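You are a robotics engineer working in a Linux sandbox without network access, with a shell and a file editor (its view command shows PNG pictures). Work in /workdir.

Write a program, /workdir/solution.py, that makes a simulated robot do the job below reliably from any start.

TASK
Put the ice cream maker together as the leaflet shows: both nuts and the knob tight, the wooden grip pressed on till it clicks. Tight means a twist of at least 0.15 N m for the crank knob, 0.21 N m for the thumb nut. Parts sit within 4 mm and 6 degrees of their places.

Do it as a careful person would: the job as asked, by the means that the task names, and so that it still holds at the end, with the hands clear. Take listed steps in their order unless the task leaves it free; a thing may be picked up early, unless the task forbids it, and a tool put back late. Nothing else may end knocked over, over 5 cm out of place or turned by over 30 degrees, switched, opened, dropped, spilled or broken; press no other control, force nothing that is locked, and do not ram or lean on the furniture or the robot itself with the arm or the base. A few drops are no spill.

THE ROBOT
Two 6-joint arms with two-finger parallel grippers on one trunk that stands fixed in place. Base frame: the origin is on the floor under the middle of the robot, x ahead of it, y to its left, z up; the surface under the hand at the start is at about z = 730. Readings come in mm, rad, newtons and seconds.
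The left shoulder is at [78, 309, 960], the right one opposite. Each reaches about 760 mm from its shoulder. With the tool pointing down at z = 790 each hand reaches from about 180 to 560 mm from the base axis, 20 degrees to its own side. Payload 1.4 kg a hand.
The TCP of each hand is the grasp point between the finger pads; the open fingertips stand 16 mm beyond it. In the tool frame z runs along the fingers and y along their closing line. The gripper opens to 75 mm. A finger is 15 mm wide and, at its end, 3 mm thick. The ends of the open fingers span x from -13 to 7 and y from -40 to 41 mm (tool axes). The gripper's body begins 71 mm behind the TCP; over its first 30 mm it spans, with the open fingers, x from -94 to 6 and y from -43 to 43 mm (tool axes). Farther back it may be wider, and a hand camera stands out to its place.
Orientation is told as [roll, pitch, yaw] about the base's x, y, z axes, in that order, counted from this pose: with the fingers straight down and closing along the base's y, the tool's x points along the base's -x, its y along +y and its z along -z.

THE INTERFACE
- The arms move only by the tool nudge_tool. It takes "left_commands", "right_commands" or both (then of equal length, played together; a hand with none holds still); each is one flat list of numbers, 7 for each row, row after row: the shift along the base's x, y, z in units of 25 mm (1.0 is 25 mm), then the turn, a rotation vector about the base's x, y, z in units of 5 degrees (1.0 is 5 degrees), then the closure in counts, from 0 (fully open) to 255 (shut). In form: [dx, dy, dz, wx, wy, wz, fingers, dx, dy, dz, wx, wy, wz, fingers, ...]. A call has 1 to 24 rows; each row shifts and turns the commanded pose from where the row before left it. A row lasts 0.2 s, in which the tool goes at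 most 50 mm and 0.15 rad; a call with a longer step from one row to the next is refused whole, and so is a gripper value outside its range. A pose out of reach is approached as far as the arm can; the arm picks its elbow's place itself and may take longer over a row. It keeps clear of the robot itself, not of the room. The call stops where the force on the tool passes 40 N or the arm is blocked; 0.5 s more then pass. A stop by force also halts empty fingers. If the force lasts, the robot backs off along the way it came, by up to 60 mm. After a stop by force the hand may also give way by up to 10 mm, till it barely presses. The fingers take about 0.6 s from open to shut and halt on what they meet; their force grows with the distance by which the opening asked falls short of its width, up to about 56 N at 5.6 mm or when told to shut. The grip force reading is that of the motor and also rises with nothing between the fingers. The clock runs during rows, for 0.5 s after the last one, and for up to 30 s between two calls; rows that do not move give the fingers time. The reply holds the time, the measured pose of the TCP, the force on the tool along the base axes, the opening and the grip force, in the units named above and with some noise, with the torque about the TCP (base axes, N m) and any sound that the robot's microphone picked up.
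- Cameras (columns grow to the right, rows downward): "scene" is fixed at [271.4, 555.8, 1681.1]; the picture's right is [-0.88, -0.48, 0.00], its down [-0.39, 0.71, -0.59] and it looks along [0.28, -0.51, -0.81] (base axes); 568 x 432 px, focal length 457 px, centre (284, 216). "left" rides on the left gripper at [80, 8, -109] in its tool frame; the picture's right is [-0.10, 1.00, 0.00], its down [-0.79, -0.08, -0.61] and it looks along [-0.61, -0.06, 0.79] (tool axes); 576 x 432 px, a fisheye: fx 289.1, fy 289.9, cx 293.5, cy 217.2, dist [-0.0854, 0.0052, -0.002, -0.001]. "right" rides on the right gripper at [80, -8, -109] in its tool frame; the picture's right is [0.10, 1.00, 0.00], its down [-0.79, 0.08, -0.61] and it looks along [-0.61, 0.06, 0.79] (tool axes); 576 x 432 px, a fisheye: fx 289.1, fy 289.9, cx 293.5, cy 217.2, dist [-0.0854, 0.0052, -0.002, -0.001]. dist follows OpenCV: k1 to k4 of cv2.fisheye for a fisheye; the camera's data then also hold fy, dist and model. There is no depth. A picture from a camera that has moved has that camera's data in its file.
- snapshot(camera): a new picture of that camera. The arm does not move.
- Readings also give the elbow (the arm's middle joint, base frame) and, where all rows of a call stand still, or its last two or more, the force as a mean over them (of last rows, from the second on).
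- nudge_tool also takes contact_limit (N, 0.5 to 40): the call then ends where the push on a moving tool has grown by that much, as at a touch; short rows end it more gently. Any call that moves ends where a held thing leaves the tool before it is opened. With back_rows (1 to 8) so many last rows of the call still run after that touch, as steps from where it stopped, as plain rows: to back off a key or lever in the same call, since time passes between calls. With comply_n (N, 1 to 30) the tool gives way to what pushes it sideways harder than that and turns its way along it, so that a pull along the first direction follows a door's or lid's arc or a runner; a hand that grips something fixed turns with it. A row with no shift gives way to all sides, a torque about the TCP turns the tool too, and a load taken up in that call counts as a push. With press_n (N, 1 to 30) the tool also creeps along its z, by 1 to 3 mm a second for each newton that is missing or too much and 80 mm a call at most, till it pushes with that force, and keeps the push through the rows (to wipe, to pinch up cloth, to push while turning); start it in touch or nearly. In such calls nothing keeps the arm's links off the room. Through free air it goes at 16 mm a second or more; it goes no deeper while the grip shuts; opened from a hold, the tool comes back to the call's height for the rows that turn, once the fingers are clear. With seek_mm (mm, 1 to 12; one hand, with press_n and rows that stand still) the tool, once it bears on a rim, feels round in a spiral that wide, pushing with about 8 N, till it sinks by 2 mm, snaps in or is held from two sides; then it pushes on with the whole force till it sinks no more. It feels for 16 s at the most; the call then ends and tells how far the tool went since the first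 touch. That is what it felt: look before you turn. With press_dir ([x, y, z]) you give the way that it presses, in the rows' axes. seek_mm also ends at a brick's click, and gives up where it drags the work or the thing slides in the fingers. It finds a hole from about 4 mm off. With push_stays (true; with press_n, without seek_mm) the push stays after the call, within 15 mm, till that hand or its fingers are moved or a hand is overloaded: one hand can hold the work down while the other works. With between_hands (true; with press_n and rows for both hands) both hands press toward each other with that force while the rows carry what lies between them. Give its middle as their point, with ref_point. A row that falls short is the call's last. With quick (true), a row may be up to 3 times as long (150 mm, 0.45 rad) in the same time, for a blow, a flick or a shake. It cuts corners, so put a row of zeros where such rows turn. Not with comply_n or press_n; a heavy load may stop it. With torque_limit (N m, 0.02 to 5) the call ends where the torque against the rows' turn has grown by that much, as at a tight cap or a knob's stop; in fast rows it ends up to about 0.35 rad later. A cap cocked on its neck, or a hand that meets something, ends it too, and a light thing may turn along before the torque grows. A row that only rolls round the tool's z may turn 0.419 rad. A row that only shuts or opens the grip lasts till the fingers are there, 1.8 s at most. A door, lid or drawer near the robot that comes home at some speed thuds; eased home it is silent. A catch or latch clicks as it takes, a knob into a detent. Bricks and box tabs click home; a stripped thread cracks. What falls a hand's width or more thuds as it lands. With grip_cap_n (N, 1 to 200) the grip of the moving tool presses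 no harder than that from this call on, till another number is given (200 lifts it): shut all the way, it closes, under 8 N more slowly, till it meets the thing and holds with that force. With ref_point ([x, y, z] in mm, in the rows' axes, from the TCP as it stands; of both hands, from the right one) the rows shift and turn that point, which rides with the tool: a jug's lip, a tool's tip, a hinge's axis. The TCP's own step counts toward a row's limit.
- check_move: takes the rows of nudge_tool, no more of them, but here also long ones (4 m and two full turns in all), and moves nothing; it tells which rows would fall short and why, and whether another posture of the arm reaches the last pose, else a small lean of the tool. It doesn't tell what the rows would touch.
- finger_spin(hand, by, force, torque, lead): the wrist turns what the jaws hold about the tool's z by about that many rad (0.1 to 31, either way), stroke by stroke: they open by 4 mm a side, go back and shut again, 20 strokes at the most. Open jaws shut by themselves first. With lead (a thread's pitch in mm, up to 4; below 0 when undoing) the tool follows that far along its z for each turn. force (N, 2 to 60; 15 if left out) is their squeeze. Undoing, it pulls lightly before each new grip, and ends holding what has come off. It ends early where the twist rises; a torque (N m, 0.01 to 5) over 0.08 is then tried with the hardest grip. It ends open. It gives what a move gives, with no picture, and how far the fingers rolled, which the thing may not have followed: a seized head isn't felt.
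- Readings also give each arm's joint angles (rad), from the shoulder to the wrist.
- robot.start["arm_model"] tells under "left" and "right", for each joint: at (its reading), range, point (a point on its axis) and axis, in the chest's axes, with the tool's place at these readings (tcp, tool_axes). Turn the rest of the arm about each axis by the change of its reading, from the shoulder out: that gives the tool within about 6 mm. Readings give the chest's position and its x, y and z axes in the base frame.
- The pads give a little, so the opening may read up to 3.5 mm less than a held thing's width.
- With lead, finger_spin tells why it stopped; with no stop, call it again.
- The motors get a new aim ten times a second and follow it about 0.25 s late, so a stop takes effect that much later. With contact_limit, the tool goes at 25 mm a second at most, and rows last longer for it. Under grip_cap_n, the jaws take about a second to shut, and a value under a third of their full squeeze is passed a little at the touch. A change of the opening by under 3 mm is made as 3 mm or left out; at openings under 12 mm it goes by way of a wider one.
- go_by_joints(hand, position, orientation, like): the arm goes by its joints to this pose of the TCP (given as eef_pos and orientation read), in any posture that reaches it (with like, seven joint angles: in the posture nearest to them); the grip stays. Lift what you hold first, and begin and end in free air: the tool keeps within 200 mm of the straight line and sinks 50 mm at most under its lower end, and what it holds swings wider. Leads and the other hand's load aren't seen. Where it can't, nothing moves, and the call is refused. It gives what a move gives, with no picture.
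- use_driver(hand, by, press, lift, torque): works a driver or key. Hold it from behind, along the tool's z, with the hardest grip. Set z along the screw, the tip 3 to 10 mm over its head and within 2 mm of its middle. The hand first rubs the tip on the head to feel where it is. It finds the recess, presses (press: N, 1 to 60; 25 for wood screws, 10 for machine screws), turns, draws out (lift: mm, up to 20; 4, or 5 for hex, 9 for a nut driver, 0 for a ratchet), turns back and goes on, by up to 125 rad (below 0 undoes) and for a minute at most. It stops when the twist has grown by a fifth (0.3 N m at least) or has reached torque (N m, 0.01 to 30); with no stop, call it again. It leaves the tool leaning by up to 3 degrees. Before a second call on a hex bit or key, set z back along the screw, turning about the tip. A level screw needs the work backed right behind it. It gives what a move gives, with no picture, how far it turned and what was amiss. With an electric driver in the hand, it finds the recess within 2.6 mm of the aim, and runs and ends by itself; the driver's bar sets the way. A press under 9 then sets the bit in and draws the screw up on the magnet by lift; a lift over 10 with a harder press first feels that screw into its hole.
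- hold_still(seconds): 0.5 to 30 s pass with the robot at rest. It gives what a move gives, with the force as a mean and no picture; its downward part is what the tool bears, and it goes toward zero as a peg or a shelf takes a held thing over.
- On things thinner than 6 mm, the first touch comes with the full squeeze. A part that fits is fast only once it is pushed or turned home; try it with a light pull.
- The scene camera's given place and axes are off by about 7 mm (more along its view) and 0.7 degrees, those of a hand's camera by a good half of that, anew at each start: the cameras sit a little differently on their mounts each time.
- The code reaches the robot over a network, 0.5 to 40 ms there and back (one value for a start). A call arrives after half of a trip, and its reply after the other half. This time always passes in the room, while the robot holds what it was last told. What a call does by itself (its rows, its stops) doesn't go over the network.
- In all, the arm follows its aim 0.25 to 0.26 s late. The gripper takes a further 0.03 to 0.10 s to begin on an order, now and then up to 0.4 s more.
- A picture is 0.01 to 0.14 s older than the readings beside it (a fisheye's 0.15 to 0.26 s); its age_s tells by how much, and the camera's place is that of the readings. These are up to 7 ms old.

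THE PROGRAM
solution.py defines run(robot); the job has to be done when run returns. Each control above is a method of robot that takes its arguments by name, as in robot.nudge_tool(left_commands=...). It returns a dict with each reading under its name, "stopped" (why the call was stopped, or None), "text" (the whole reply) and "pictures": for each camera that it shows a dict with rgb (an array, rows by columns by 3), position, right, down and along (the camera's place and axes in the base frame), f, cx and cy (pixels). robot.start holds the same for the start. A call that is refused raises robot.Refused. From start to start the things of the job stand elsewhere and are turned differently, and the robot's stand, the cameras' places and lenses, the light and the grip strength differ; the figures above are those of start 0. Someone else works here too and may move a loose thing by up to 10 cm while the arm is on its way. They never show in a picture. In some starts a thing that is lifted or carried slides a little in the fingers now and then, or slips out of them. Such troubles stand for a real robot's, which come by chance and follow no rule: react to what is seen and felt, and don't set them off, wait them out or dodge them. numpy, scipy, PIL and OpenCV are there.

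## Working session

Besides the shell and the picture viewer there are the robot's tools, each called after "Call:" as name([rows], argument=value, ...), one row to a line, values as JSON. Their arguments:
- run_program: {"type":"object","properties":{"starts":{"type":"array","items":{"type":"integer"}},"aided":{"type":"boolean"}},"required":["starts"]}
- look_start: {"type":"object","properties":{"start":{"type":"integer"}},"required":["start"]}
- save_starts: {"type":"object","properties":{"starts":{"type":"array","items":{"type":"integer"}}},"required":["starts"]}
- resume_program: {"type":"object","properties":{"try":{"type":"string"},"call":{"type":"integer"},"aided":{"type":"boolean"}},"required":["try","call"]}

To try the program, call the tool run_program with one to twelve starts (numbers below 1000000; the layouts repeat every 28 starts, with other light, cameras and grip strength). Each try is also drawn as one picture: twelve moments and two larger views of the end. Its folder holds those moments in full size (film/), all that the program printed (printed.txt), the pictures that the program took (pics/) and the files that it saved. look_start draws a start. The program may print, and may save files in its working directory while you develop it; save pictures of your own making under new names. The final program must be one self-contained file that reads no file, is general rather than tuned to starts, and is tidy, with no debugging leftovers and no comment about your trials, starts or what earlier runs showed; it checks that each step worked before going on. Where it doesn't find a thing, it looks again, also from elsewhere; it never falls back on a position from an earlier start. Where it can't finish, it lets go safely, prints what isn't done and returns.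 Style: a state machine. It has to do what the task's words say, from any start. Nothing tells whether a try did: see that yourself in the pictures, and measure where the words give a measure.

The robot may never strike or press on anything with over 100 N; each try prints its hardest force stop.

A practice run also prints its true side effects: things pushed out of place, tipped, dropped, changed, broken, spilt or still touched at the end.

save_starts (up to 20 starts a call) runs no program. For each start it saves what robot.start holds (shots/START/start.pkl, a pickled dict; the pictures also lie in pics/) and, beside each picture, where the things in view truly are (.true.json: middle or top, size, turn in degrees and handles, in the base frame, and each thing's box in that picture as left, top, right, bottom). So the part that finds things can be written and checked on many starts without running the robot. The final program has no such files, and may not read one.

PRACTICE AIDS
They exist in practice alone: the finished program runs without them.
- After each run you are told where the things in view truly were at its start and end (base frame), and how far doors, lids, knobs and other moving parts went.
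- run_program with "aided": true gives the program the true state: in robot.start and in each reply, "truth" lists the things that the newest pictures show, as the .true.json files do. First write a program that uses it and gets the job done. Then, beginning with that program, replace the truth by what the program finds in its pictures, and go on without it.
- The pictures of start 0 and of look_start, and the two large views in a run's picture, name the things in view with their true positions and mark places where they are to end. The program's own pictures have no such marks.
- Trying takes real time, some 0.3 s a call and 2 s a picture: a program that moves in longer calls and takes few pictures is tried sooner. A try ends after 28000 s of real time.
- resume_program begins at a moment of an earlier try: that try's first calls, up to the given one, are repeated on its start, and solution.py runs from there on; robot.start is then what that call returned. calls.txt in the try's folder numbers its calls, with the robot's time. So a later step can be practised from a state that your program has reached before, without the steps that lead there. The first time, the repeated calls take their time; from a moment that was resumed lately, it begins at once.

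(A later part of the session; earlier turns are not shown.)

```bash
cd /workdir; wc -l dev/src/*.py dev/wrap.py; cat dev/b.sh; cat dev/wrap.py; ls runs 2>/dev/null | tail -5; ls
```

```text
   230 dev/src/10_geometry.py
   103 dev/src/20_meshes.py
    77 dev/src/25_shapes.py
   109 dev/src/30_pictures.py
   113 dev/src/40_fitting.py
   121 dev/src/50_calibration.py
    91 dev/src/55_finding.py
   170 dev/src/60_arms.py
   238 dev/src/70_world.py
   102 dev/src/72_handling.py
   260 dev/src/75_plans.py
    68 dev/src/78_seeing.py
   428 dev/src/80_skills.py
   158 dev/src/90_job.py
   131 dev/wrap.py
  2399 total
#!/bin/bash
cd /workdir; cat dev/src/*.py dev/wrap.py "$@" > solution.py; python3 -m py_compile solution.py && wc -l solution.py


# ======== dev wrapper ========
import pickle as _pickle, time as _time, traceback as _tb, os as _os, builtins as _bi
np.set_printoptions(precision=2, suppress=True, linewidth=200)
class Recorder:
    def __init__(s, robot):
        s._r = robot; s.start = robot.start; s.Refused = robot.Refused; s.n = 0; s.log = []; s.truth = None; s.pics = 0; s.wall = 0; s.t = 0
    def __getattr__(s, name):
        def call(**kw):
            s.n += 1; t0 = _time.time()
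            r = getattr(s._r, name)(**kw); s.wall += _time.time() - t0
            e = {k: v for k, v in r.items() if k != 'pictures'}; s.t = r.get('time', s.t)
            if name == 'snapshot':
                s.pics += 1; s.truth = r.get('truth')
                e['shot'] = {k: v for k, v in r['pictures'][kw['camera']].items() if k != 'rgb'}
            else:
                e.pop('truth', None)
                odd = [l for l in r['text'].split('\n') if l.split(':')[0] not in r and 'joints allow' not in l and l.strip()]
                if odd: note('  TEXT', *odd)
            s.log.append((s.n, name, kw, e))
            return r
        return call
PICS = []; DEV = {}
def note(*a):
    R = DEV['R']; open('notes.txt', 'a').write(' '.join([f'[{R.n} {R.t:.0f}s]', *[f'{x:.2f}' if isinstance(x, (float, np.floating)) else str(x) for x in a]]) + '\n')
def print(*a): note('PRINT', *a)
_look = Arm.look
def _parts(w):
    ix = lambda c: None if c is None else c.name if isinstance(c, Arm) else w.parts.index(c)
    return [(p.shape.name, p.local, ix(p.carrier), p.pose) for p in w.parts]
def _logged_look(self, *a, **k):
    p = _look(self, *a, **k); R = self.rig.robot
    p.n = R.n; p.truth = R.truth
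    PICS.append(dict(n=R.n, k=R.pics, side=p.side, joints=p.joints, opening=p.opening, tool=p.tool, camera=p.camera, truth=R.truth, shot=R.log[-1][3]['shot'], parts=_parts(DEV['job'].world), fits=[]))
    return p
Arm.look = _logged_look
_fit = fit
def _name(mesh): return ([s.name for s in globals().values() if isinstance(s, Shape) and s.mesh is mesh] + ['tub'])[0]
def fit(mesh, prior, doubt, pictures, scenery=()):
    r = _fit(mesh, prior, doubt, pictures, scenery)
    if len(PICS) > DEV['survey'] and len(pictures) < 4: PICS[-1]['fits'].append((_name(mesh), prior, r.pose, r.support, r.count))
    return r
_sighting = sighting
def sighting(mesh, prior, doubt, picture, scenery, guesses=()):
    n = len(PICS[-1]['fits']); T = _sighting(mesh, prior, doubt, picture, scenery, guesses); F = PICS[-1]['fits'][n:]
    F = F[:1] + sorted(F[1:], key=lambda f: f[3])[-1:]
    if T is not None: PICS[-1]['fits'].append((_name(mesh), prior, T, 0, 0))
    s, t = difference(F[-1][2] if T is None else T, prior)
    note('  see', _name(mesh), *['%.2f/%d' % f[3:] for f in F], s.round(1), (t / DEG).round(1), 'NONE' if T is None else ''); return T
_lower = lower
def lower(arm, way, height, push=4.0):
    n = DEV['R'].n; h0 = arm.pose[2, 3] - way(0)[2, 3]; left = _lower(arm, way, height, push); s, t = difference(arm.pose, way(left))
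    note(' lower from %.1f to %.1f (%.1f) in' % (h0, left, height), DEV['R'].n - n, s[:2].round(1), (t / DEG).round(1)); return left
_roll = Screwing.roll
def _logged_roll(self, end, way=None, push=0.0, speed=1.0):
    _roll(self, end, way, push, speed); s, t = difference(self.arm.pose, (way or self.at)(self.angle))
    note('  roll %.0f at %.0f h %.1f twist %.2f Tz %.2f' % (end / DEG, self.angle / DEG, self.height, self.twist, self.arm.torque[2]), s.round(1), 'w', self.arm.opening)
Screwing.roll = _logged_roll
def checkpoint(job, state):
    world, rig = job.world, job.rig; R = rig.robot
    if not R.log or R.log[-1][1] == 'snapshot': rig.call('hold_still', seconds=0.5)
    t = job.transfer; own = {k: v for k, v in job.__dict__.items() if k not in ('rig', 'world', 'site', 'transfer', 'part')}
    S = dict(n=R.n, stand=rig.stand, table=world.table, clutter=world.clutter, parts=_parts(world), flags=[(p.fitted, p.lost) for p in world.parts], state=state, own=_pickle.dumps(own) if _plain(own) else None,
             site=job.site and (job.site.arm.name, job.site.pose, job.site.reached), transfer=t and (world.parts.index(t.part), t.arm.name, (t.grasp.tool, t.grasp.width, t.grasp.cost), t.pick, t.drop, t.seats), ends=t and (None, t.end), part=job.part and world.parts.index(job.part),
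             arms=[{k: v for k, v in a.__dict__.items() if k != 'rig'} for a in rig.arms])
    _pickle.dump(S, open(f'state_{R.n}.pkl', 'wb')); _pickle.dump(dict(log=R.log, pics=PICS), open('rec.pkl', 'wb'))
def _plain(x):
    try: _pickle.dumps(x); return True
    except Exception: return False
def restore(world, path, job=None):
    S = _pickle.load(open(path, 'rb')); rig = world.rig; rig.robot.n = S['n']; rig.stand = S['stand']; world.table = S['table']; world.clutter = S['clutter']
    for a, d in zip(rig.arms, S['arms']): a.__dict__.update(d); a.take_readings(); a.held_width = d.get('held_width', a.opening)
    shapes = {s.name: s for s in globals().values() if isinstance(s, Shape)}
    world.parts = [Part(shapes[n], L) for n, L, c, _ in S['parts']]
    for p, (_, _, c, _) in zip(world.parts, S['parts']): p.carrier = None if c is None else world.parts[c] if isinstance(c, int) else rig.arms[c == 'right']
    for p, f in zip(world.parts, S.get('flags', [])): p.fitted, p.lost = f
    if job and S.get('site'): job.site = Site(rig.arms[S['site'][0] == 'right'], *S['site'][1:])
    if job and S.get('transfer'): t = S['transfer']; job.transfer = Transfer(world.parts[t[0]], rig.arms[t[1] == 'right'], Grasp(*t[2]), *t[3:]); job.transfer.end = S['ends'][1]; job.part = world.parts[S.get('part') or t[0]]
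    if job and S.get('own'): job.__dict__.update(_pickle.loads(S['own']))
    return S.get('state', 'PLAN')
def _wrap_state(name):
    method = getattr(Job, name.lower())
    def wrapped(self):
        t = self.transfer
        if name != 'SURVEY' and (DEV['R'].log or name != DEV.get('first')): checkpoint(self, name)
        note(name, *(['%s %s lean %.0f' % (t.part.shape.name, t.arm.name, 180 - tilt_of(t.pick) / DEG), t.pick[:2, 3].round(), '->', t.drop[:2, 3].round()] if t and name in ('FETCH', 'DRAG') else []))
        if name == 'PLAN' and self.part and self.part.fitted: truth_rel(self.world, self.part)
        if DEV.get('until') and DEV['until'](self, name): return State.END
        lost = [p for p in self.world.parts if p.lost]
        try:
            try: return method(self)
            finally:
                if name == 'SEARCH': truth_lost(lost)
        except Setback: note('  at', *[f'{f.name}:{f.lineno}' for f in _tb.extract_tb(_sys.exc_info()[2])[1:]]); raise
    setattr(Job, name.lower(), wrapped)
import sys as _sys
for _s in State:
    if _s is not State.END: _wrap_state(_s.name)
def run(robot):
    R = DEV['R'] = Recorder(robot); t0 = _time.time(); c0 = _time.process_time(); job = DEV['job'] = Job(R); DEV['survey'] = 20
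    try:
        state = 'SURVEY'
        if robot.start['time'] > 1:
            state = DEV['first'] = restore(job.world, RESUME(robot.start), job); DEV['survey'] = 0
        job.run(State[DEV.get('force', state)])
    except Exception: _bi.print(_tb.format_exc()[-700:]); note(_tb.format_exc())
    _pickle.dump(dict(log=R.log, pics=PICS), open('rec.pkl', 'wb'))
    _bi.print('calls', R.n, 'wall %.0f cpu %.0f' % (_time.time() - t0, _time.process_time() - c0), 'fitted', sum(p.fitted for p in job.world.parts), *[l.split('PRINT')[1].strip()[:110] for l in open('notes.txt') if 'PRINT' in l][-5:])
def RESUME(start):
    """the saved state whose joints are those of this moment"""
    import glob
    q = np.r_[np.delete(start['left_joint angles'], 2), np.delete(start['right_joint angles'], 2)]; best = (9, None)
    for f in sorted(glob.glob(f'/workdir/runs/{DEV.get("from", "")}*/state_*.pkl')):
        S = _pickle.load(open(f, 'rb')); d = abs(np.r_[S['arms'][0]['motors'], S['arms'][1]['motors']] - q).max()
        if d < best[0] + 1e-9: best = (d, f)
    note('RESUME', *best); return best[1]
TRUE = {'wooden tub': 100.5, 'cream can': 72.5, 'dasher': 112, 'can lid': 14, 'top frame': 14, 'thumb nut': 7, 'white bushing': 4.5, 'crank': 18, 'crank knob': 9.5, 'wooden grip': 26}
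def truth_rel(world, part):
    tr = DEV['R'].truth or []; tub = [t for t in tr if t['name'] == 'wooden tub']
    if not tub: return
    T = upright((*tub[0]['centre'][:2], 730), tub[0]['yaw'] * DEG)
    for t in tr:
        c = apply(inverse(T), t['centre'])
        if t['name'] in TRUE and part.shape.name in t['name'] and length(c[:2]) < 130:
            note('   truth', t['name'], (c - (0, 0, TRUE[t['name']])).round(1), 'yaw', round(t['yaw'] - tub[0]['yaw'], 1), 'tilt', t.get('tilt'))

def truth_lost(lost):
    for p in lost:
        T = {(t['name'], tuple(t['centre'])): t for e in PICS[-20:] for t in e['truth'] or [] if p.shape.name in t['name'] and t['name'] in TRUE}
        print('lost', p.shape.name, 'no' if p.lost else p.pose[:3, 3].round(), 'true', *[(t['centre'], t.get('tilt')) for t in T.values()])
033_start1
033_start10
033_start22
033_start25
033_start6
__pycache__
dev
pics
runs
shots
solution.py
start0
v
```

```bash
cd /workdir; cat dev/src/80_skills.py
```

```text
# ------------------------------------------------------------------ skills

BACK = pose((0, 0, -45))
PARK = DEG * vec(-40, -20, 106, 69, 90, 0)
SURVEY = DEG * np.array([
    (-30, 12, 75, 78, 74, 28), (-38, 15, 77, 74, 60, 50), (-43, -40, 111, 74, 68, 56), (16, -11, 99, 81, 78, 29),
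    (20, 7, 82, 80, 93, 23), (29, 28, 43, 81, 100, -11), (49, -33, 102, 79, 115, -38), (49, -12, 113, 49, 136, -41),
    (4, 8, 89, 69, 126, -61), (-24, 22, 55, 77, 99, -75)])


def room_for(world, arm, opening, but=()):
    other = world.rig.other(arm)
    return world.space(arm, opening, but, more=[arm_skin(other, other.joints)])


def travel(world, arm, goal):
    """Takes the arm to a pose of the tool or to joint angles, clear of everything."""
    q = goal if goal.ndim == 1 else arm.angles_for(arm.within_reach(goal))
    if q is None:
        raise Setback(f"a pose is out of the {arm.name} arm's reach")
    if world.load_of(arm):
        arm.swing(*room_for(world, arm, arm.opening).path(q, world.peril), speed=0.5)
    else:
        arm.swing(*room_for(world, arm, 75).path(q, lambda points: 1), speed=0.9)


def park(world, arm):
    if abs(arm.joints - PARK).max() > 5 * DEG:
        travel(world, arm, PARK)


def sweep(world):
    """Pictures of the whole table, from both hands."""
    pictures = []
    for arm in world.rig.arms:
        park(world, world.rig.other(arm))
        for q in SURVEY:
            with suppress(Setback):
                travel(world, arm, q)
                pictures.append(arm.look())
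    return pictures


def rise(arm, height):
    arm.glide(arm.within_reach(raised(arm.pose, height)), speed=0.35)


def close_on(arm, tool, width, force, what):
    """Brings the open fingers to the tool pose and shuts them on a thing of this width."""
    arm.settle(tool, 1.5)
    arm.grip(0, force)
    if not max(width - 5, 0.8) < arm.opening < width + 5:
        raise Setback(f"the fingers have not closed on the {what}")
    arm.held_width = arm.opening


def check_hold(world, part, picture, size):
    arm = part.carrier
    if not see_in_hand(world, part, picture, size) or arm.opening < max(arm.held_width - 3, 0.8):
        raise Setback(f"the {part.shape.name} has slid in the fingers")


def let_go(arm, height):
    arm.relax()
    arm.grip(arm.opening + 18)
    rise(arm, height)
    arm.grip(75)


def back_off(arm):
    """Lets go and draws the level fingers back."""
    arm.relax()
    arm.grip(arm.opening + 28)
    arm.glide(arm.pose @ BACK)
    arm.grip(75)


def comes_loose(arm):
    """Tugs lightly upward. Returns whether the held part comes along."""
    before = arm.pose
    arm.glide(raised(before, 6))
    return arm.pose[2, 3] - before[2, 3] > 3.5


def lift_of(world, part):
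    """How far the part has to rise to be free of the table, or of the assembly."""
    handling = HANDLING[part.shape]
    if apart(part.pose, world.part(TUB).pose) > 125 or part.pose[2, 3] < TABLE + 8:
        return TABLE + handling.lift - part.skin[:, 2].min()
    return apply(world.part(handling.host).pose, handling.seat)[2] + handling.travel + 20 - part.pose[2, 3]


def withdraw(world, arm):
    """Gets a hand clear after a setback. It keeps a part only if that is loose."""
    arm.relax()
    part = world.load_of(arm)
    if part and arm.opening < 0.8:
        part.put(lying(part.shape, part.pose), None)
        part.lost = True
    elif part and HANDLING[part.shape].twist and not comes_loose(arm):
        part.put(part.pose, world.part(TUB))
    elif part:
        rise(arm, max(lift_of(world, part), 0))
        return
    if arm.closure > 0 and tilt_of(arm.pose) < 105 * DEG:
        back_off(arm)
    elif arm.closure > 0:
        let_go(arm, 45)


def take(world, transfer):
    """Takes a part up, and sees how it sits in the fingers."""
    part, arm, grasp = transfer.part, transfer.arm, transfer.grasp
    handling, hold = HANDLING[part.shape], inverse(part.pose) @ transfer.pick
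    arm.ask_width(75)
    travel(world, arm, raised(transfer.pick, handling.lift))
    see_on_table(world, part, arm.look())
    arm.ask_width(grasp.opening)
    arm.settle(raised(part.pose @ hold, handling.lift - 15), 2.5, 3)
    close_on(arm, part.pose @ hold, grasp.width, handling.force, part.shape.name)
    slid = (inverse(arm.pose) @ part.pose @ hold)[:3, 3] * (1, 0, 1)
    part.put(arm.pose @ pose(slid) @ inverse(hold), arm)
    rise(arm, lift_of(world, part))
    check_hold(world, part, arm.look(), 1.5)


def lower(arm, way, height, push=4.0):
    """Goes down the way, a tool pose for each height, in short legs till the load rests on something.

    Returns the height at which it rests under a light push.
    """
    foot = way(0)[2, 3]
    left = arm.pose[2, 3] - foot
    while left > height + 1:
        step = min(left - height, 8)
        arm.glide(way(left - step), speed=0.2)
        before, left = left, arm.pose[2, 3] - foot
        if before - left < step / 2:
            break
    arm.push(-push * UP)
    return arm.pose[2, 3] - foot


def put_down(world, part, spot):
    """Stands the held part on the table. If its hold is not seen, it is let down by touch alone."""
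    arm, lift = part.carrier, HANDLING[part.shape].lift
    travel(world, arm, raised(spot @ inverse(part.local), lift))
    seen = see_in_hand(world, part, arm.look(), 0.7)
    tool = arm.within_reach(spot @ inverse(part.local))
    if seen:
        arm.settle(raised(tool, 7), 2)
    if lower(arm, lambda height: raised(tool, height), -2, push=1.5) > (12 if seen else lift):
        raise Setback(f"the {part.shape.name} does not come down on the table")
    part.put(lying(part.shape, part.pose @ inverse(part.shape.rest)), None)
    let_go(arm, lift)
    see_on_table(world, part, arm.look())


def way_to_seat(world, site, part, like):
    """For each height over its seat, the held part's pose. It is turned as nearly like this as it fits."""
    handling = HANDLING[part.shape]
    seat = min(seats_of(world, part, site), key=lambda seat: apart(seat, like))
    turn = yaw_of(like) - yaw_of(seat)
    seat = seat @ upright((0, 0, 0), turn - (wrap(turn, handling.seat_period) if handling.seat_period else 0))
    aside = np.zeros(3)
    if part.shape in (LID, FRAME):
        aside = (apply(world.part(DASHER).pose, 208 * UP) - seat[:3, 3]) * (1, 1, 0)
    return lambda height: moved(seat, height * UP + aside * np.interp(height, (22, handling.travel - 28), (0, 1)))


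def next_try(misses):
    """The likeliest place of a seat after misses at these places, all in units of its catch."""
    grid = np.mgrid[-4:4.1:0.2, -4:4.1:0.2, 0:1].T[0]
    chances = np.exp(-length(grid) ** 2 / 2.5)
    for miss in misses:
        chances *= 1 - 0.9 * np.exp(-length(grid - miss) ** 4)
    return grid.reshape(-1, 3)[ndimage.gaussian_filter(chances, 2.5).argmax()]


def insert(world, site, part, like, takes=lambda: True):
    """Sets the held part on its seat, or on the tip of its thread, and tries anew till it takes."""
    arm, handling = part.carrier, HANDLING[part.shape]
    height, bias, misses = handling.travel + 4, np.zeros(3), []

    def sight(size, shift=np.zeros(3), spin=0):
        picture = arm.look()
        check_hold(world, part, picture, 0.5)
        see_seat(world, part, picture, size)
        way = way_to_seat(world, site, part, like)
        return lambda height: moved(way(height), bias + shift, handling.spin * spin * UP) @ inverse(part.local)

    arm.settle(arm.within_reach(sight(1.0)(height + 2)), 1.5)
    if handling.twist:
        # A touch on the stud, off its middle, tells the error along the line of sight.
        way = sight(0.4, 4.5 * arm.pose[:3, 1])
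        arm.settle(way(height), 0.7)
        error = lower(arm, way, handling.travel - 2) - handling.travel
        line = (part.pose - arm.pose @ arm.mount)[:3, 3]
        bias = line / line[2] * np.clip(error, -4, 4)
        arm.glide(raised(arm.pose, 5))
    for spin in (0, 0, 1, -1, 0, 2, -2) * 3:
        shift = handling.catch * next_try(misses)
        way = sight(0.4, shift, spin)
        arm.settle(way(height), 0.7)
        left = lower(arm, way, handling.stop)
        misses.append((shift + (arm.pose - way(left))[:3, 3]) / handling.catch)
        if left < handling.stop + handling.slack and takes():
            return
        height = min(left + 5, handling.travel + 4)
        arm.glide(way(height))
    raise Setback(f"the {part.shape.name} does not go home")


def is_in_place(world, site, part):
    shift, turn = difference(part.pose, way_to_seat(world, site, part, part.pose)(0))
    leeway = 2.4 if part.shape is CRANK and not world.part(KNOB).fitted else 1
    return length(shift) < 3.2 * leeway and length(turn[:2]) < 6 * DEG * leeway


def drag(world, transfer):
    """Pulls the tub over the table by its wall, and watches how it follows."""
    tub, arm, grasp, end = transfer.part, transfer.arm, transfer.grasp, levelled(transfer.end)
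    arm.ask_width(75)
    travel(world, arm, raised(transfer.pick, 50))
    see_assembly(world, arm.look(), spin=1.5)
    arm.ask_width(grasp.opening)
    arm.settle(raised(tub.pose @ grasp.tool, 35), 2.5, 3)
    close_on(arm, tub.pose @ grasp.tool, grasp.width, 200, "tub")
    held, pull = arm.pose, 4.0
    for _ in range(int(apart(tub.pose, end) / 20) + 12):
        start, before = levelled(tub.pose), arm.pose
        shift, turn = difference(end, start)
        stride = np.r_[shift[:2], 0, 100 * turn[2]]
        if length(stride) < 10:
            break
        share = min(1, 35 / length(stride))
        tool = moved(spun(held, start[:3, 3], share * turn[2]), share * shift * (1, 1, 0))
        if arm.angles_for(tool, 2 * DEG) is None:
            break
        drift = unit(stride * (1, 1, 1, 0.6))
        lead = arm.give(pull * drift[:3] + 3 * UP, 60 * pull * drift[3] * UP, at=apply(start, 130 * UP))
        arm.glide(tool, lead=lead)
        shift, turn = difference(arm.pose, before)
        tub.put(moved(spun(tub.pose, before[:3, 3], turn[2]), shift * (1, 1, 0)), None)
        see_assembly(world, arm.look(), 1.5, spin=3)
        gone = np.r_[(tub.pose - start)[:2, 3], 0, 100 * wrap(yaw_of(tub.pose) - yaw_of(start))] @ unit(stride)
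        pull = np.clip(pull + 2.5 * (1 - gone / length(share * stride)), 3, 12)
        held = moved(held, (arm.pose - held)[:3, 3] * (1, 1, 0), difference(arm.pose, held)[1] * UP)
    let_go(arm, 50)
    see_assembly(world, arm.look(), 1.5, spin=3)


def level_crank(world):
    """The crank's pose when it does not droop."""
    return upright(apply(world.part(DASHER).pose, HANDLING[CRANK].seat), yaw_of(world.part(CRANK).pose))


def pin_grasp(world, arm):
    """The tool's pose in the crank's frame for holding it by its pin."""
    crank = world.part(CRANK)
    choices = [[crank.pose @ grasp @ BACK, crank.pose @ grasp, level_crank(world) @ grasp] for grasp in PIN_GRASPS]
    index = world.space(arm, 36, but=[crank, world.part(KNOB)]).station(choices)[1]
    if index is None:
        raise Setback("the crank's pin is out of reach")
    return PIN_GRASPS[index]


def steady_crank(world, arm):
    """Takes the crank by its pin and holds it level, so that it cannot turn along with the knob."""
    crank, grasp = world.part(CRANK), pin_grasp(world, arm)
    travel(world, arm, crank.pose @ grasp @ BACK)
    picture = arm.look()
    see_assembly(world, picture)
    see_on_tub(world, crank, picture)
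    arm.ask_width(36)
    close_on(arm, crank.pose @ grasp, 7.8, 40, "crank's pin")
    crank.put(level_crank(world), crank.carrier)
    arm.settle(crank.pose @ grasp, 3, tries=2)


def free_crank(world, arm):
    crank = world.part(CRANK)
    pin = apply(arm.pose, (0, 0, FINGERTIP - PIN_DEPTH))
    crank.put(upright(crank.pose[:3, 3], bearing(pin - crank.pose[:3, 3])), crank.carrier)
    back_off(arm)


class Screwing:
    """An upright hand that turns a part on its thread, stroke by stroke.

    Angles are the hand's yaw, counted from the direction away from the arm's base.
    A stroke runs from the angle first to the angle last. The other hand holds the crank for the knob.
    """

    def __init__(self, world, site, part, like):
        self.world, self.part, self.handling = world, part, HANDLING[part.shape]
        self.arm, self.other = site.arm, world.rig.other(site.arm)
        self.seat = lambda: way_to_seat(world, site, part, like)(0)[:3, 3]
        self.outward, self.height = bearing(self.seat() - arm_base(self.arm.side)), self.handling.stop
        self.width, self.idle = self.handling.grasps[0].width, [0.05]
        beside = self.other.joints
        if part.shape is KNOB and not self.other.closure:
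            beside = self.other.angles_for(level_crank(world) @ pin_grasp(world, self.other))
        space = world.space(self.arm, self.width + 13, [*world.assembly(), part], [arm_skin(self.other, beside)])
        angles = np.arange(-140, 141, 4) * DEG
        joints = [self.arm.angles_for(self.at(angle), 3 * DEG) for angle in angles]
        arcs = ndimage.label([q is not None and space.clearance(q) > 6 for q in joints])[0]
        arc = angles[arcs == np.bincount(arcs, arcs > 0).argmax()]
        if not arcs.any() or arc[-1] - arc[0] < 50 * DEG:
            raise Setback(f"there is no room to turn the {part.shape.name}")
        self.first, self.last = arc[-1], arc[0]

    def at(self, angle):
        return pose(self.seat() + (self.height + 6.5 + FINGERTIP) * UP, tool_axes(self.outward + angle))

    @property
    def angle(self):
        return wrap(yaw_of(self.arm.pose) + np.pi - self.outward)

    @property
    def twist(self):
        """The torque against the turn, beyond that of the free thread."""
        return self.arm.torque[2] - np.median(self.idle)

    def roll(self, end, way=None, push=0.0, speed=1.0):
        arm, angles = self.arm, np.linspace(self.angle, end, int(abs(end - self.angle) / 0.1) + 2)
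        aims = arm.aims_along(*map(way or self.at, angles[1:]))
        aims += [jacobian(arm.side, q, forward(arm.side, q)[:3, 3])[2] * -push / STIFFNESS for q in aims]
        arm.send(arm.paced(aims, speed))

    def steady(self):
        if self.part.shape is KNOB and not self.other.closure:
            steady_crank(self.world, self.other)

    def start(self):
        """Turns the held part onto its thread. Returns whether a light tug leaves it there."""
        self.steady()
        tool, centre, angle = self.arm.pose, self.part.pose[:3, 3], self.angle
        self.roll(max(self.last, angle - np.pi), lambda now: spun(tool, centre, now - angle), push=3, speed=0.6)
        if not comes_loose(self.arm):
            return True
        self.roll(angle, lambda now: spun(raised(tool, 6), centre, now - angle))
        return False

    def regrip(self, angle, force):
        self.arm.relax()
        self.arm.grip(self.width + 13)
        self.roll(angle)
        see_assembly(self.world, self.arm.look(), 0.5)
        close_on(self.arm, self.at(angle), self.width, force, self.part.shape.name)

    def approach(self):
        """Brings the open hand down around the part, which is on its thread."""
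        self.steady()
        travel(self.world, self.arm, raised(self.at(self.first), 40))
        picture = self.arm.look()
        see_assembly(self.world, picture)
        if not see_on_tub(self.world, self.part, picture, 1.5):
            self.part.lost = True
            raise Setback(f"the {self.part.shape.name} is not seen on its thread")
        self.height = np.clip(self.part.pose[2, 3] - self.seat()[2], 0, self.handling.stop)
        self.arm.ask_width(self.width + 16)
        self.arm.settle(raised(self.at(self.first), 20), 2)
        self.arm.settle(self.at(self.first), 2)

    def run_down(self):
        """Turns the part with a light grip till it takes some twist, and then tight."""
        stroke = self.first - self.last
        for _ in range(int(12 * 2 * np.pi / stroke)):
            self.regrip(self.first, 28)
            for angle in np.linspace(self.first, self.last, int(stroke / 1.1) + 2)[1:]:
                self.roll(angle)
                if self.twist > 0.11 and self.tighten():
                    return
                self.idle.append(self.arm.torque[2])
            self.height = max(self.height - PITCH * stroke / (2 * np.pi), 0)
        raise Setback(f"the {self.part.shape.name} does not get tight")

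    def tighten(self):
        """Turns on in small steps with the hardest grip. Returns whether the twist was reached."""
        if self.angle < self.last + 30 * DEG:
            self.regrip(min(self.last + 70 * DEG, self.first), 200)
        self.arm.grip(0)
        twists = []
        while self.angle > self.last and len(twists) < 20 and (len(twists) < 3 or twists[-1] > 0.08):
            self.roll(self.angle - max(self.twist, 0) * 1000 / STIFFNESS[5] - 3 * DEG)
            twists.append(self.twist)
            if twists[-1] > self.handling.twist + 0.12:
                return True
        self.arm.grip(0, 28)
        return sum(twist > self.handling.twist + 0.07 for twist in twists) > 3


def press_grip(world, grip):
    """Presses on the wooden grip's head with shut fingers, harder and harder till it clicks."""
    head = levelled(grip.pose)
    for pushes, arm in itertools.product(HEAD_PUSHES, world.rig.arms):
        tools = [head @ push for push in pushes]
        cost, index = world.space(arm, 0, but=[grip]).station([[raised(tool, 25), raised(tool, -5)] for tool in tools])
        if cost < 2:
            break
    else:
        raise Setback("the wooden grip's head is out of reach")
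    park(world, world.rig.other(arm))
    travel(world, arm, raised(tools[index], 25))
    picture = arm.look()
    see_seat(world, grip, picture, 1.0)
    if not see(world, grip, picture, spread(2, 2, 1, 0)):
        raise Setback("the wooden grip is not seen on its pin")
    top = apply(grip.pose, 52 * UP)
    tool = moved(tools[index], top - apply(head, 52 * UP))
    arm.grip(0, 30)
    arm.settle(raised(tool, 4), 1)
    lower(arm, lambda height: raised(tool, height), -1)
    clicked = False
    for _ in range(7):
        arm.push(-4 * UP)
        clicked = "click" in world.rig.readings["text"]
        if clicked:
            break
    arm.relax()
    rise(arm, 25)
    arm.grip(75)
    if not clicked:
        raise Setback("the wooden grip has not clicked")
    grip.put(levelled(world.part(CRANK).pose @ pose(HANDLING[GRIP].seat)), grip.carrier)
```

```bash
cd /workdir; cat dev/src/90_job.py; cat dev/src/78_seeing.py
```

```text
# --------------------------------------------------------------------- job

ORDER = [CAN, DASHER, LID, FRAME, NUT, NUT, BUSHING, CRANK, KNOB, GRIP]
PATIENCE = 4


class State(Enum):
    SURVEY = auto()
    SEARCH = auto()
    PLAN = auto()
    DRAG = auto()
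    FETCH = auto()
    PUT_DOWN = auto()
    INSERT = auto()
    SCREW = auto()
    PRESS = auto()
    CHECK = auto()
    RECOVER = auto()
    FINISH = auto()
    END = auto()


class Job:
    """The state machine. Each state is the method of its name, which returns the next state."""

    def __init__(self, robot):
        self.rig = Rig(robot)
        self.world = World(self.rig)
        self.site = self.transfer = self.part = None
        self.setbacks = 0

    def run(self, state=State.SURVEY):
        while state is not State.END:
            try:
                state = getattr(self, state.name.lower())()
            except Setback as setback:
                print(f"Setback: {setback}.")
                self.setbacks += 1
                state = State.RECOVER if self.setbacks < PATIENCE else State.END

    def survey(self):
        world = self.world
        pictures = sweep(world)
        corrections, world.clutter = calibrate(pictures)
        for arm in self.rig.arms:
            arm.offsets, arm.mount = corrections[arm.side]
        world.find_table(pictures)
        world.parts = [Part(shape, lying(shape, world.table), lost=True) for shape in (TUB, *ORDER)]
        world.find_parts(pictures)
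        world.level_on_parts(pictures)
        return State.PLAN

    def search(self):
        self.world.find_parts(sweep(self.world))
        for part in self.world.parts:
            if part.lost:
                raise Setback(f"the {part.shape.name} is not found")
        return State.PLAN

    def plan(self):
        world = self.world
        waiting = [part for part in world.parts if part.shape is not TUB and not part.fitted]
        if not waiting:
            return State.FINISH
        held = next(filter(None, map(world.load_of, self.rig.arms)), None)
        if held:
            return self.begin(plan_putting_down(world, held), State.PUT_DOWN)
        if any(part.lost for part in world.parts):
            return State.SEARCH
        tub = world.part(TUB)
        if self.site is None or not self.site.reached or apart(self.site.pose, tub.pose) > 15:
            self.site = site_as_it_stands(world) or (self.site if self.site and not self.site.reached else choose_site(world))
        if not self.site.reached:
            transfer = plan_bringing_tub(world, self.site)
            return self.begin(transfer, State.DRAG if transfer and transfer.part is tub else State.FETCH)
        for self.part in waiting:
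            if self.part.carrier is tub:
                return self.fastening()
        shape = min((part.shape for part in waiting), key=ORDER.index)
        transfers = (plan_fitting(world, self.site, part) for part in waiting if part.shape is shape)
        return self.begin(max(filter(None, transfers), key=lambda transfer: transfer.seats, default=None), State.FETCH)

    def begin(self, transfer, state):
        if transfer is None:
            raise Setback("no way is found to go on")
        self.transfer, self.part = transfer, transfer.part
        park(self.world, self.rig.other(transfer.arm))
        return state

    def fastening(self):
        """The state that follows once the part is set on the assembly."""
        return State.SCREW if HANDLING[self.part.shape].twist else State.PRESS if self.part.shape is GRIP else State.CHECK

    def drag(self):
        drag(self.world, self.transfer)
        return State.PLAN

    def fetch(self):
        take(self.world, self.transfer)
        return State.INSERT if self.transfer.seats else State.PUT_DOWN

    def put_down(self):
        shape = self.part.shape
        put_down(self.world, self.part, lying(shape, self.transfer.end @ inverse(shape.rest)))
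        return State.PLAN

    def insert(self):
        world, site, part, arm, end = self.world, self.site, self.part, self.transfer.arm, self.transfer.end
        handling = HANDLING[part.shape]
        if handling.twist:
            screwing = Screwing(world, site, part, end)
            end = upright(end[:3, 3], yaw_of(screwing.at(screwing.first - 5 * DEG) @ part.local))
        travel(world, arm, raised(end @ inverse(part.local), handling.travel + 25))
        insert(world, site, part, end, *[screwing.start] if handling.twist else [])
        rest = way_to_seat(world, site, part, part.pose)(handling.stop)
        part.put(rest @ DROOP if part.shape is CRANK else rest, world.part(TUB))
        let_go(arm, 50 if part.shape is CAN else max(40, TABLE + 255 + FINGERTIP - arm.pose[2, 3]))
        return self.fastening()

    def screw(self):
        world, part = self.world, self.part
        screwing = Screwing(world, self.site, part, part.pose)
        screwing.approach()
        screwing.run_down()
        part.put(upright(screwing.seat()), part.carrier)
        let_go(screwing.arm, 45)
        if part.shape is KNOB:
            free_crank(world, screwing.other)
        return State.CHECK

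    def press(self):
        press_grip(self.world, self.part)
        return State.CHECK

    def check(self):
        world, part = self.world, self.part
        picture = min(self.rig.arms, key=lambda arm: length((arm.pose - part.pose)[:3, 3])).look()
        see_assembly(world, picture)
        if not see_on_tub(world, part, picture) or not is_in_place(world, self.site, part):
            raise Setback(f"the {part.shape.name} is not seen in its place")
        part.fitted, self.setbacks = True, 0
        return State.PLAN

    def recover(self):
        for arm in self.rig.arms:
            withdraw(self.world, arm)
        return State.SURVEY if self.world.table is None else State.PLAN

    def finish(self):
        for arm in self.rig.arms:
            park(self.world, arm)
        return State.END


def run(robot):
    Job(robot).run()


# ------------------------------------------------------------------ seeing

def sighting(mesh, prior, doubt, picture, scenery, guesses=()):
    """The mesh's pose in the picture, or None if it is not there.

    If it fits poorly, it is sought farther off and at the guesses, pairs of a pose and its doubt.
    """
    result = fit(mesh, prior, doubt, [picture], scenery)
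    if result.support < 0.55:
        others = [fit(mesh, *guess, [picture], scenery) for guess in ((prior, 9 * doubt), *guesses)]
        best = max(others, key=lambda other: other.support * (other.count > result.count / 2))
        result = best if best.support > result.support + 0.08 else result
    return result.pose if result.support > 0.33 and result.count > 15 else None


def see(world, part, picture, doubt, guesses=()):
    """Corrects the part's pose by the picture. Returns whether that shows it."""
    T = sighting(part.shape.mesh, part.pose, doubt, picture, world.scenery(part), guesses)
    if T is not None:
        part.put(T, part.carrier)
    return T is not None


def see_on_table(world, part, picture):
    part.put(levelled(part.pose @ inverse(part.shape.rest)) @ part.shape.rest, None)
    if not see(world, part, picture, spread(3, 2, 0.3, 3 if part.shape.period else 0)):
        part.lost = True
        raise Setback(f"the {part.shape.name} is not where it was")


def see_in_hand(world, part, picture, size):
    """Sees how the part sits in the fingers, even if it has slid. Returns whether it is there."""
    pads = part.carrier.pose @ pose((0, 0, 8))
    slid = [raised(part.pose, -slide) for slide in np.arange(0, min(part.skin[:, 2].max() - pads[2, 3] + 6, 60), 8)]
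    return see(world, part, picture, play(part.pose, pads, size * vec(1.2, 0.6, 1.2), size * vec(1, 1.5, 1)),
               [(T, play(T, pads, vec(3, 1, 3), vec(1, 6, 1))) for T in slid])


def see_assembly(world, picture, size=1.0, spin=0.5):
    """Corrects the pose of the tub with all that is in it."""
    tub, parts = world.part(TUB), [part for part in world.assembly() if part.fitted or part.shape is TUB]
    mesh = Mesh(*[placed(inverse(tub.pose) @ part.pose, solid) for part in parts for solid in part.shape.mesh.solids])
    top = levelled(tub.pose @ pose(180 * UP))
    prior = top @ pose(-180 * UP)
    doubt = play(prior, top, size * vec(2.5, 2.5, 2), vec(0.4, 0.4, spin))
    T = sighting(mesh, prior, doubt, picture, world.scenery(*parts))
    if T is None:
        tub.lost = True
        raise Setback("the tub is not where it was")
    tub.put(T, None)


def see_on_tub(world, part, picture, size=1.0):
    """Corrects the pose of a part of the assembly. Returns whether the picture shows it."""
    droop = 4 if part.shape is CRANK and not world.part(KNOB).fitted else 1
    turns = vec(1, droop, 3 if part.shape.period else 0)
    return see(world, part, picture, play(part.pose, part.pose, size * vec(1, 1, 1.5), turns))


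def see_seat(world, part, picture, size):
    """Corrects the poses of what the part is to sit on. The dasher and the crank have some play."""
    see_assembly(world, picture, size)
    if part.shape in (LID, FRAME, BUSHING, CRANK):
        see(world, world.part(DASHER), picture, spread(0.3, 0.3, 0.7 if part.shape is LID else 0.15, 3))
    if part.shape is GRIP:
        see_on_tub(world, world.part(CRANK), picture, 0.5)
```

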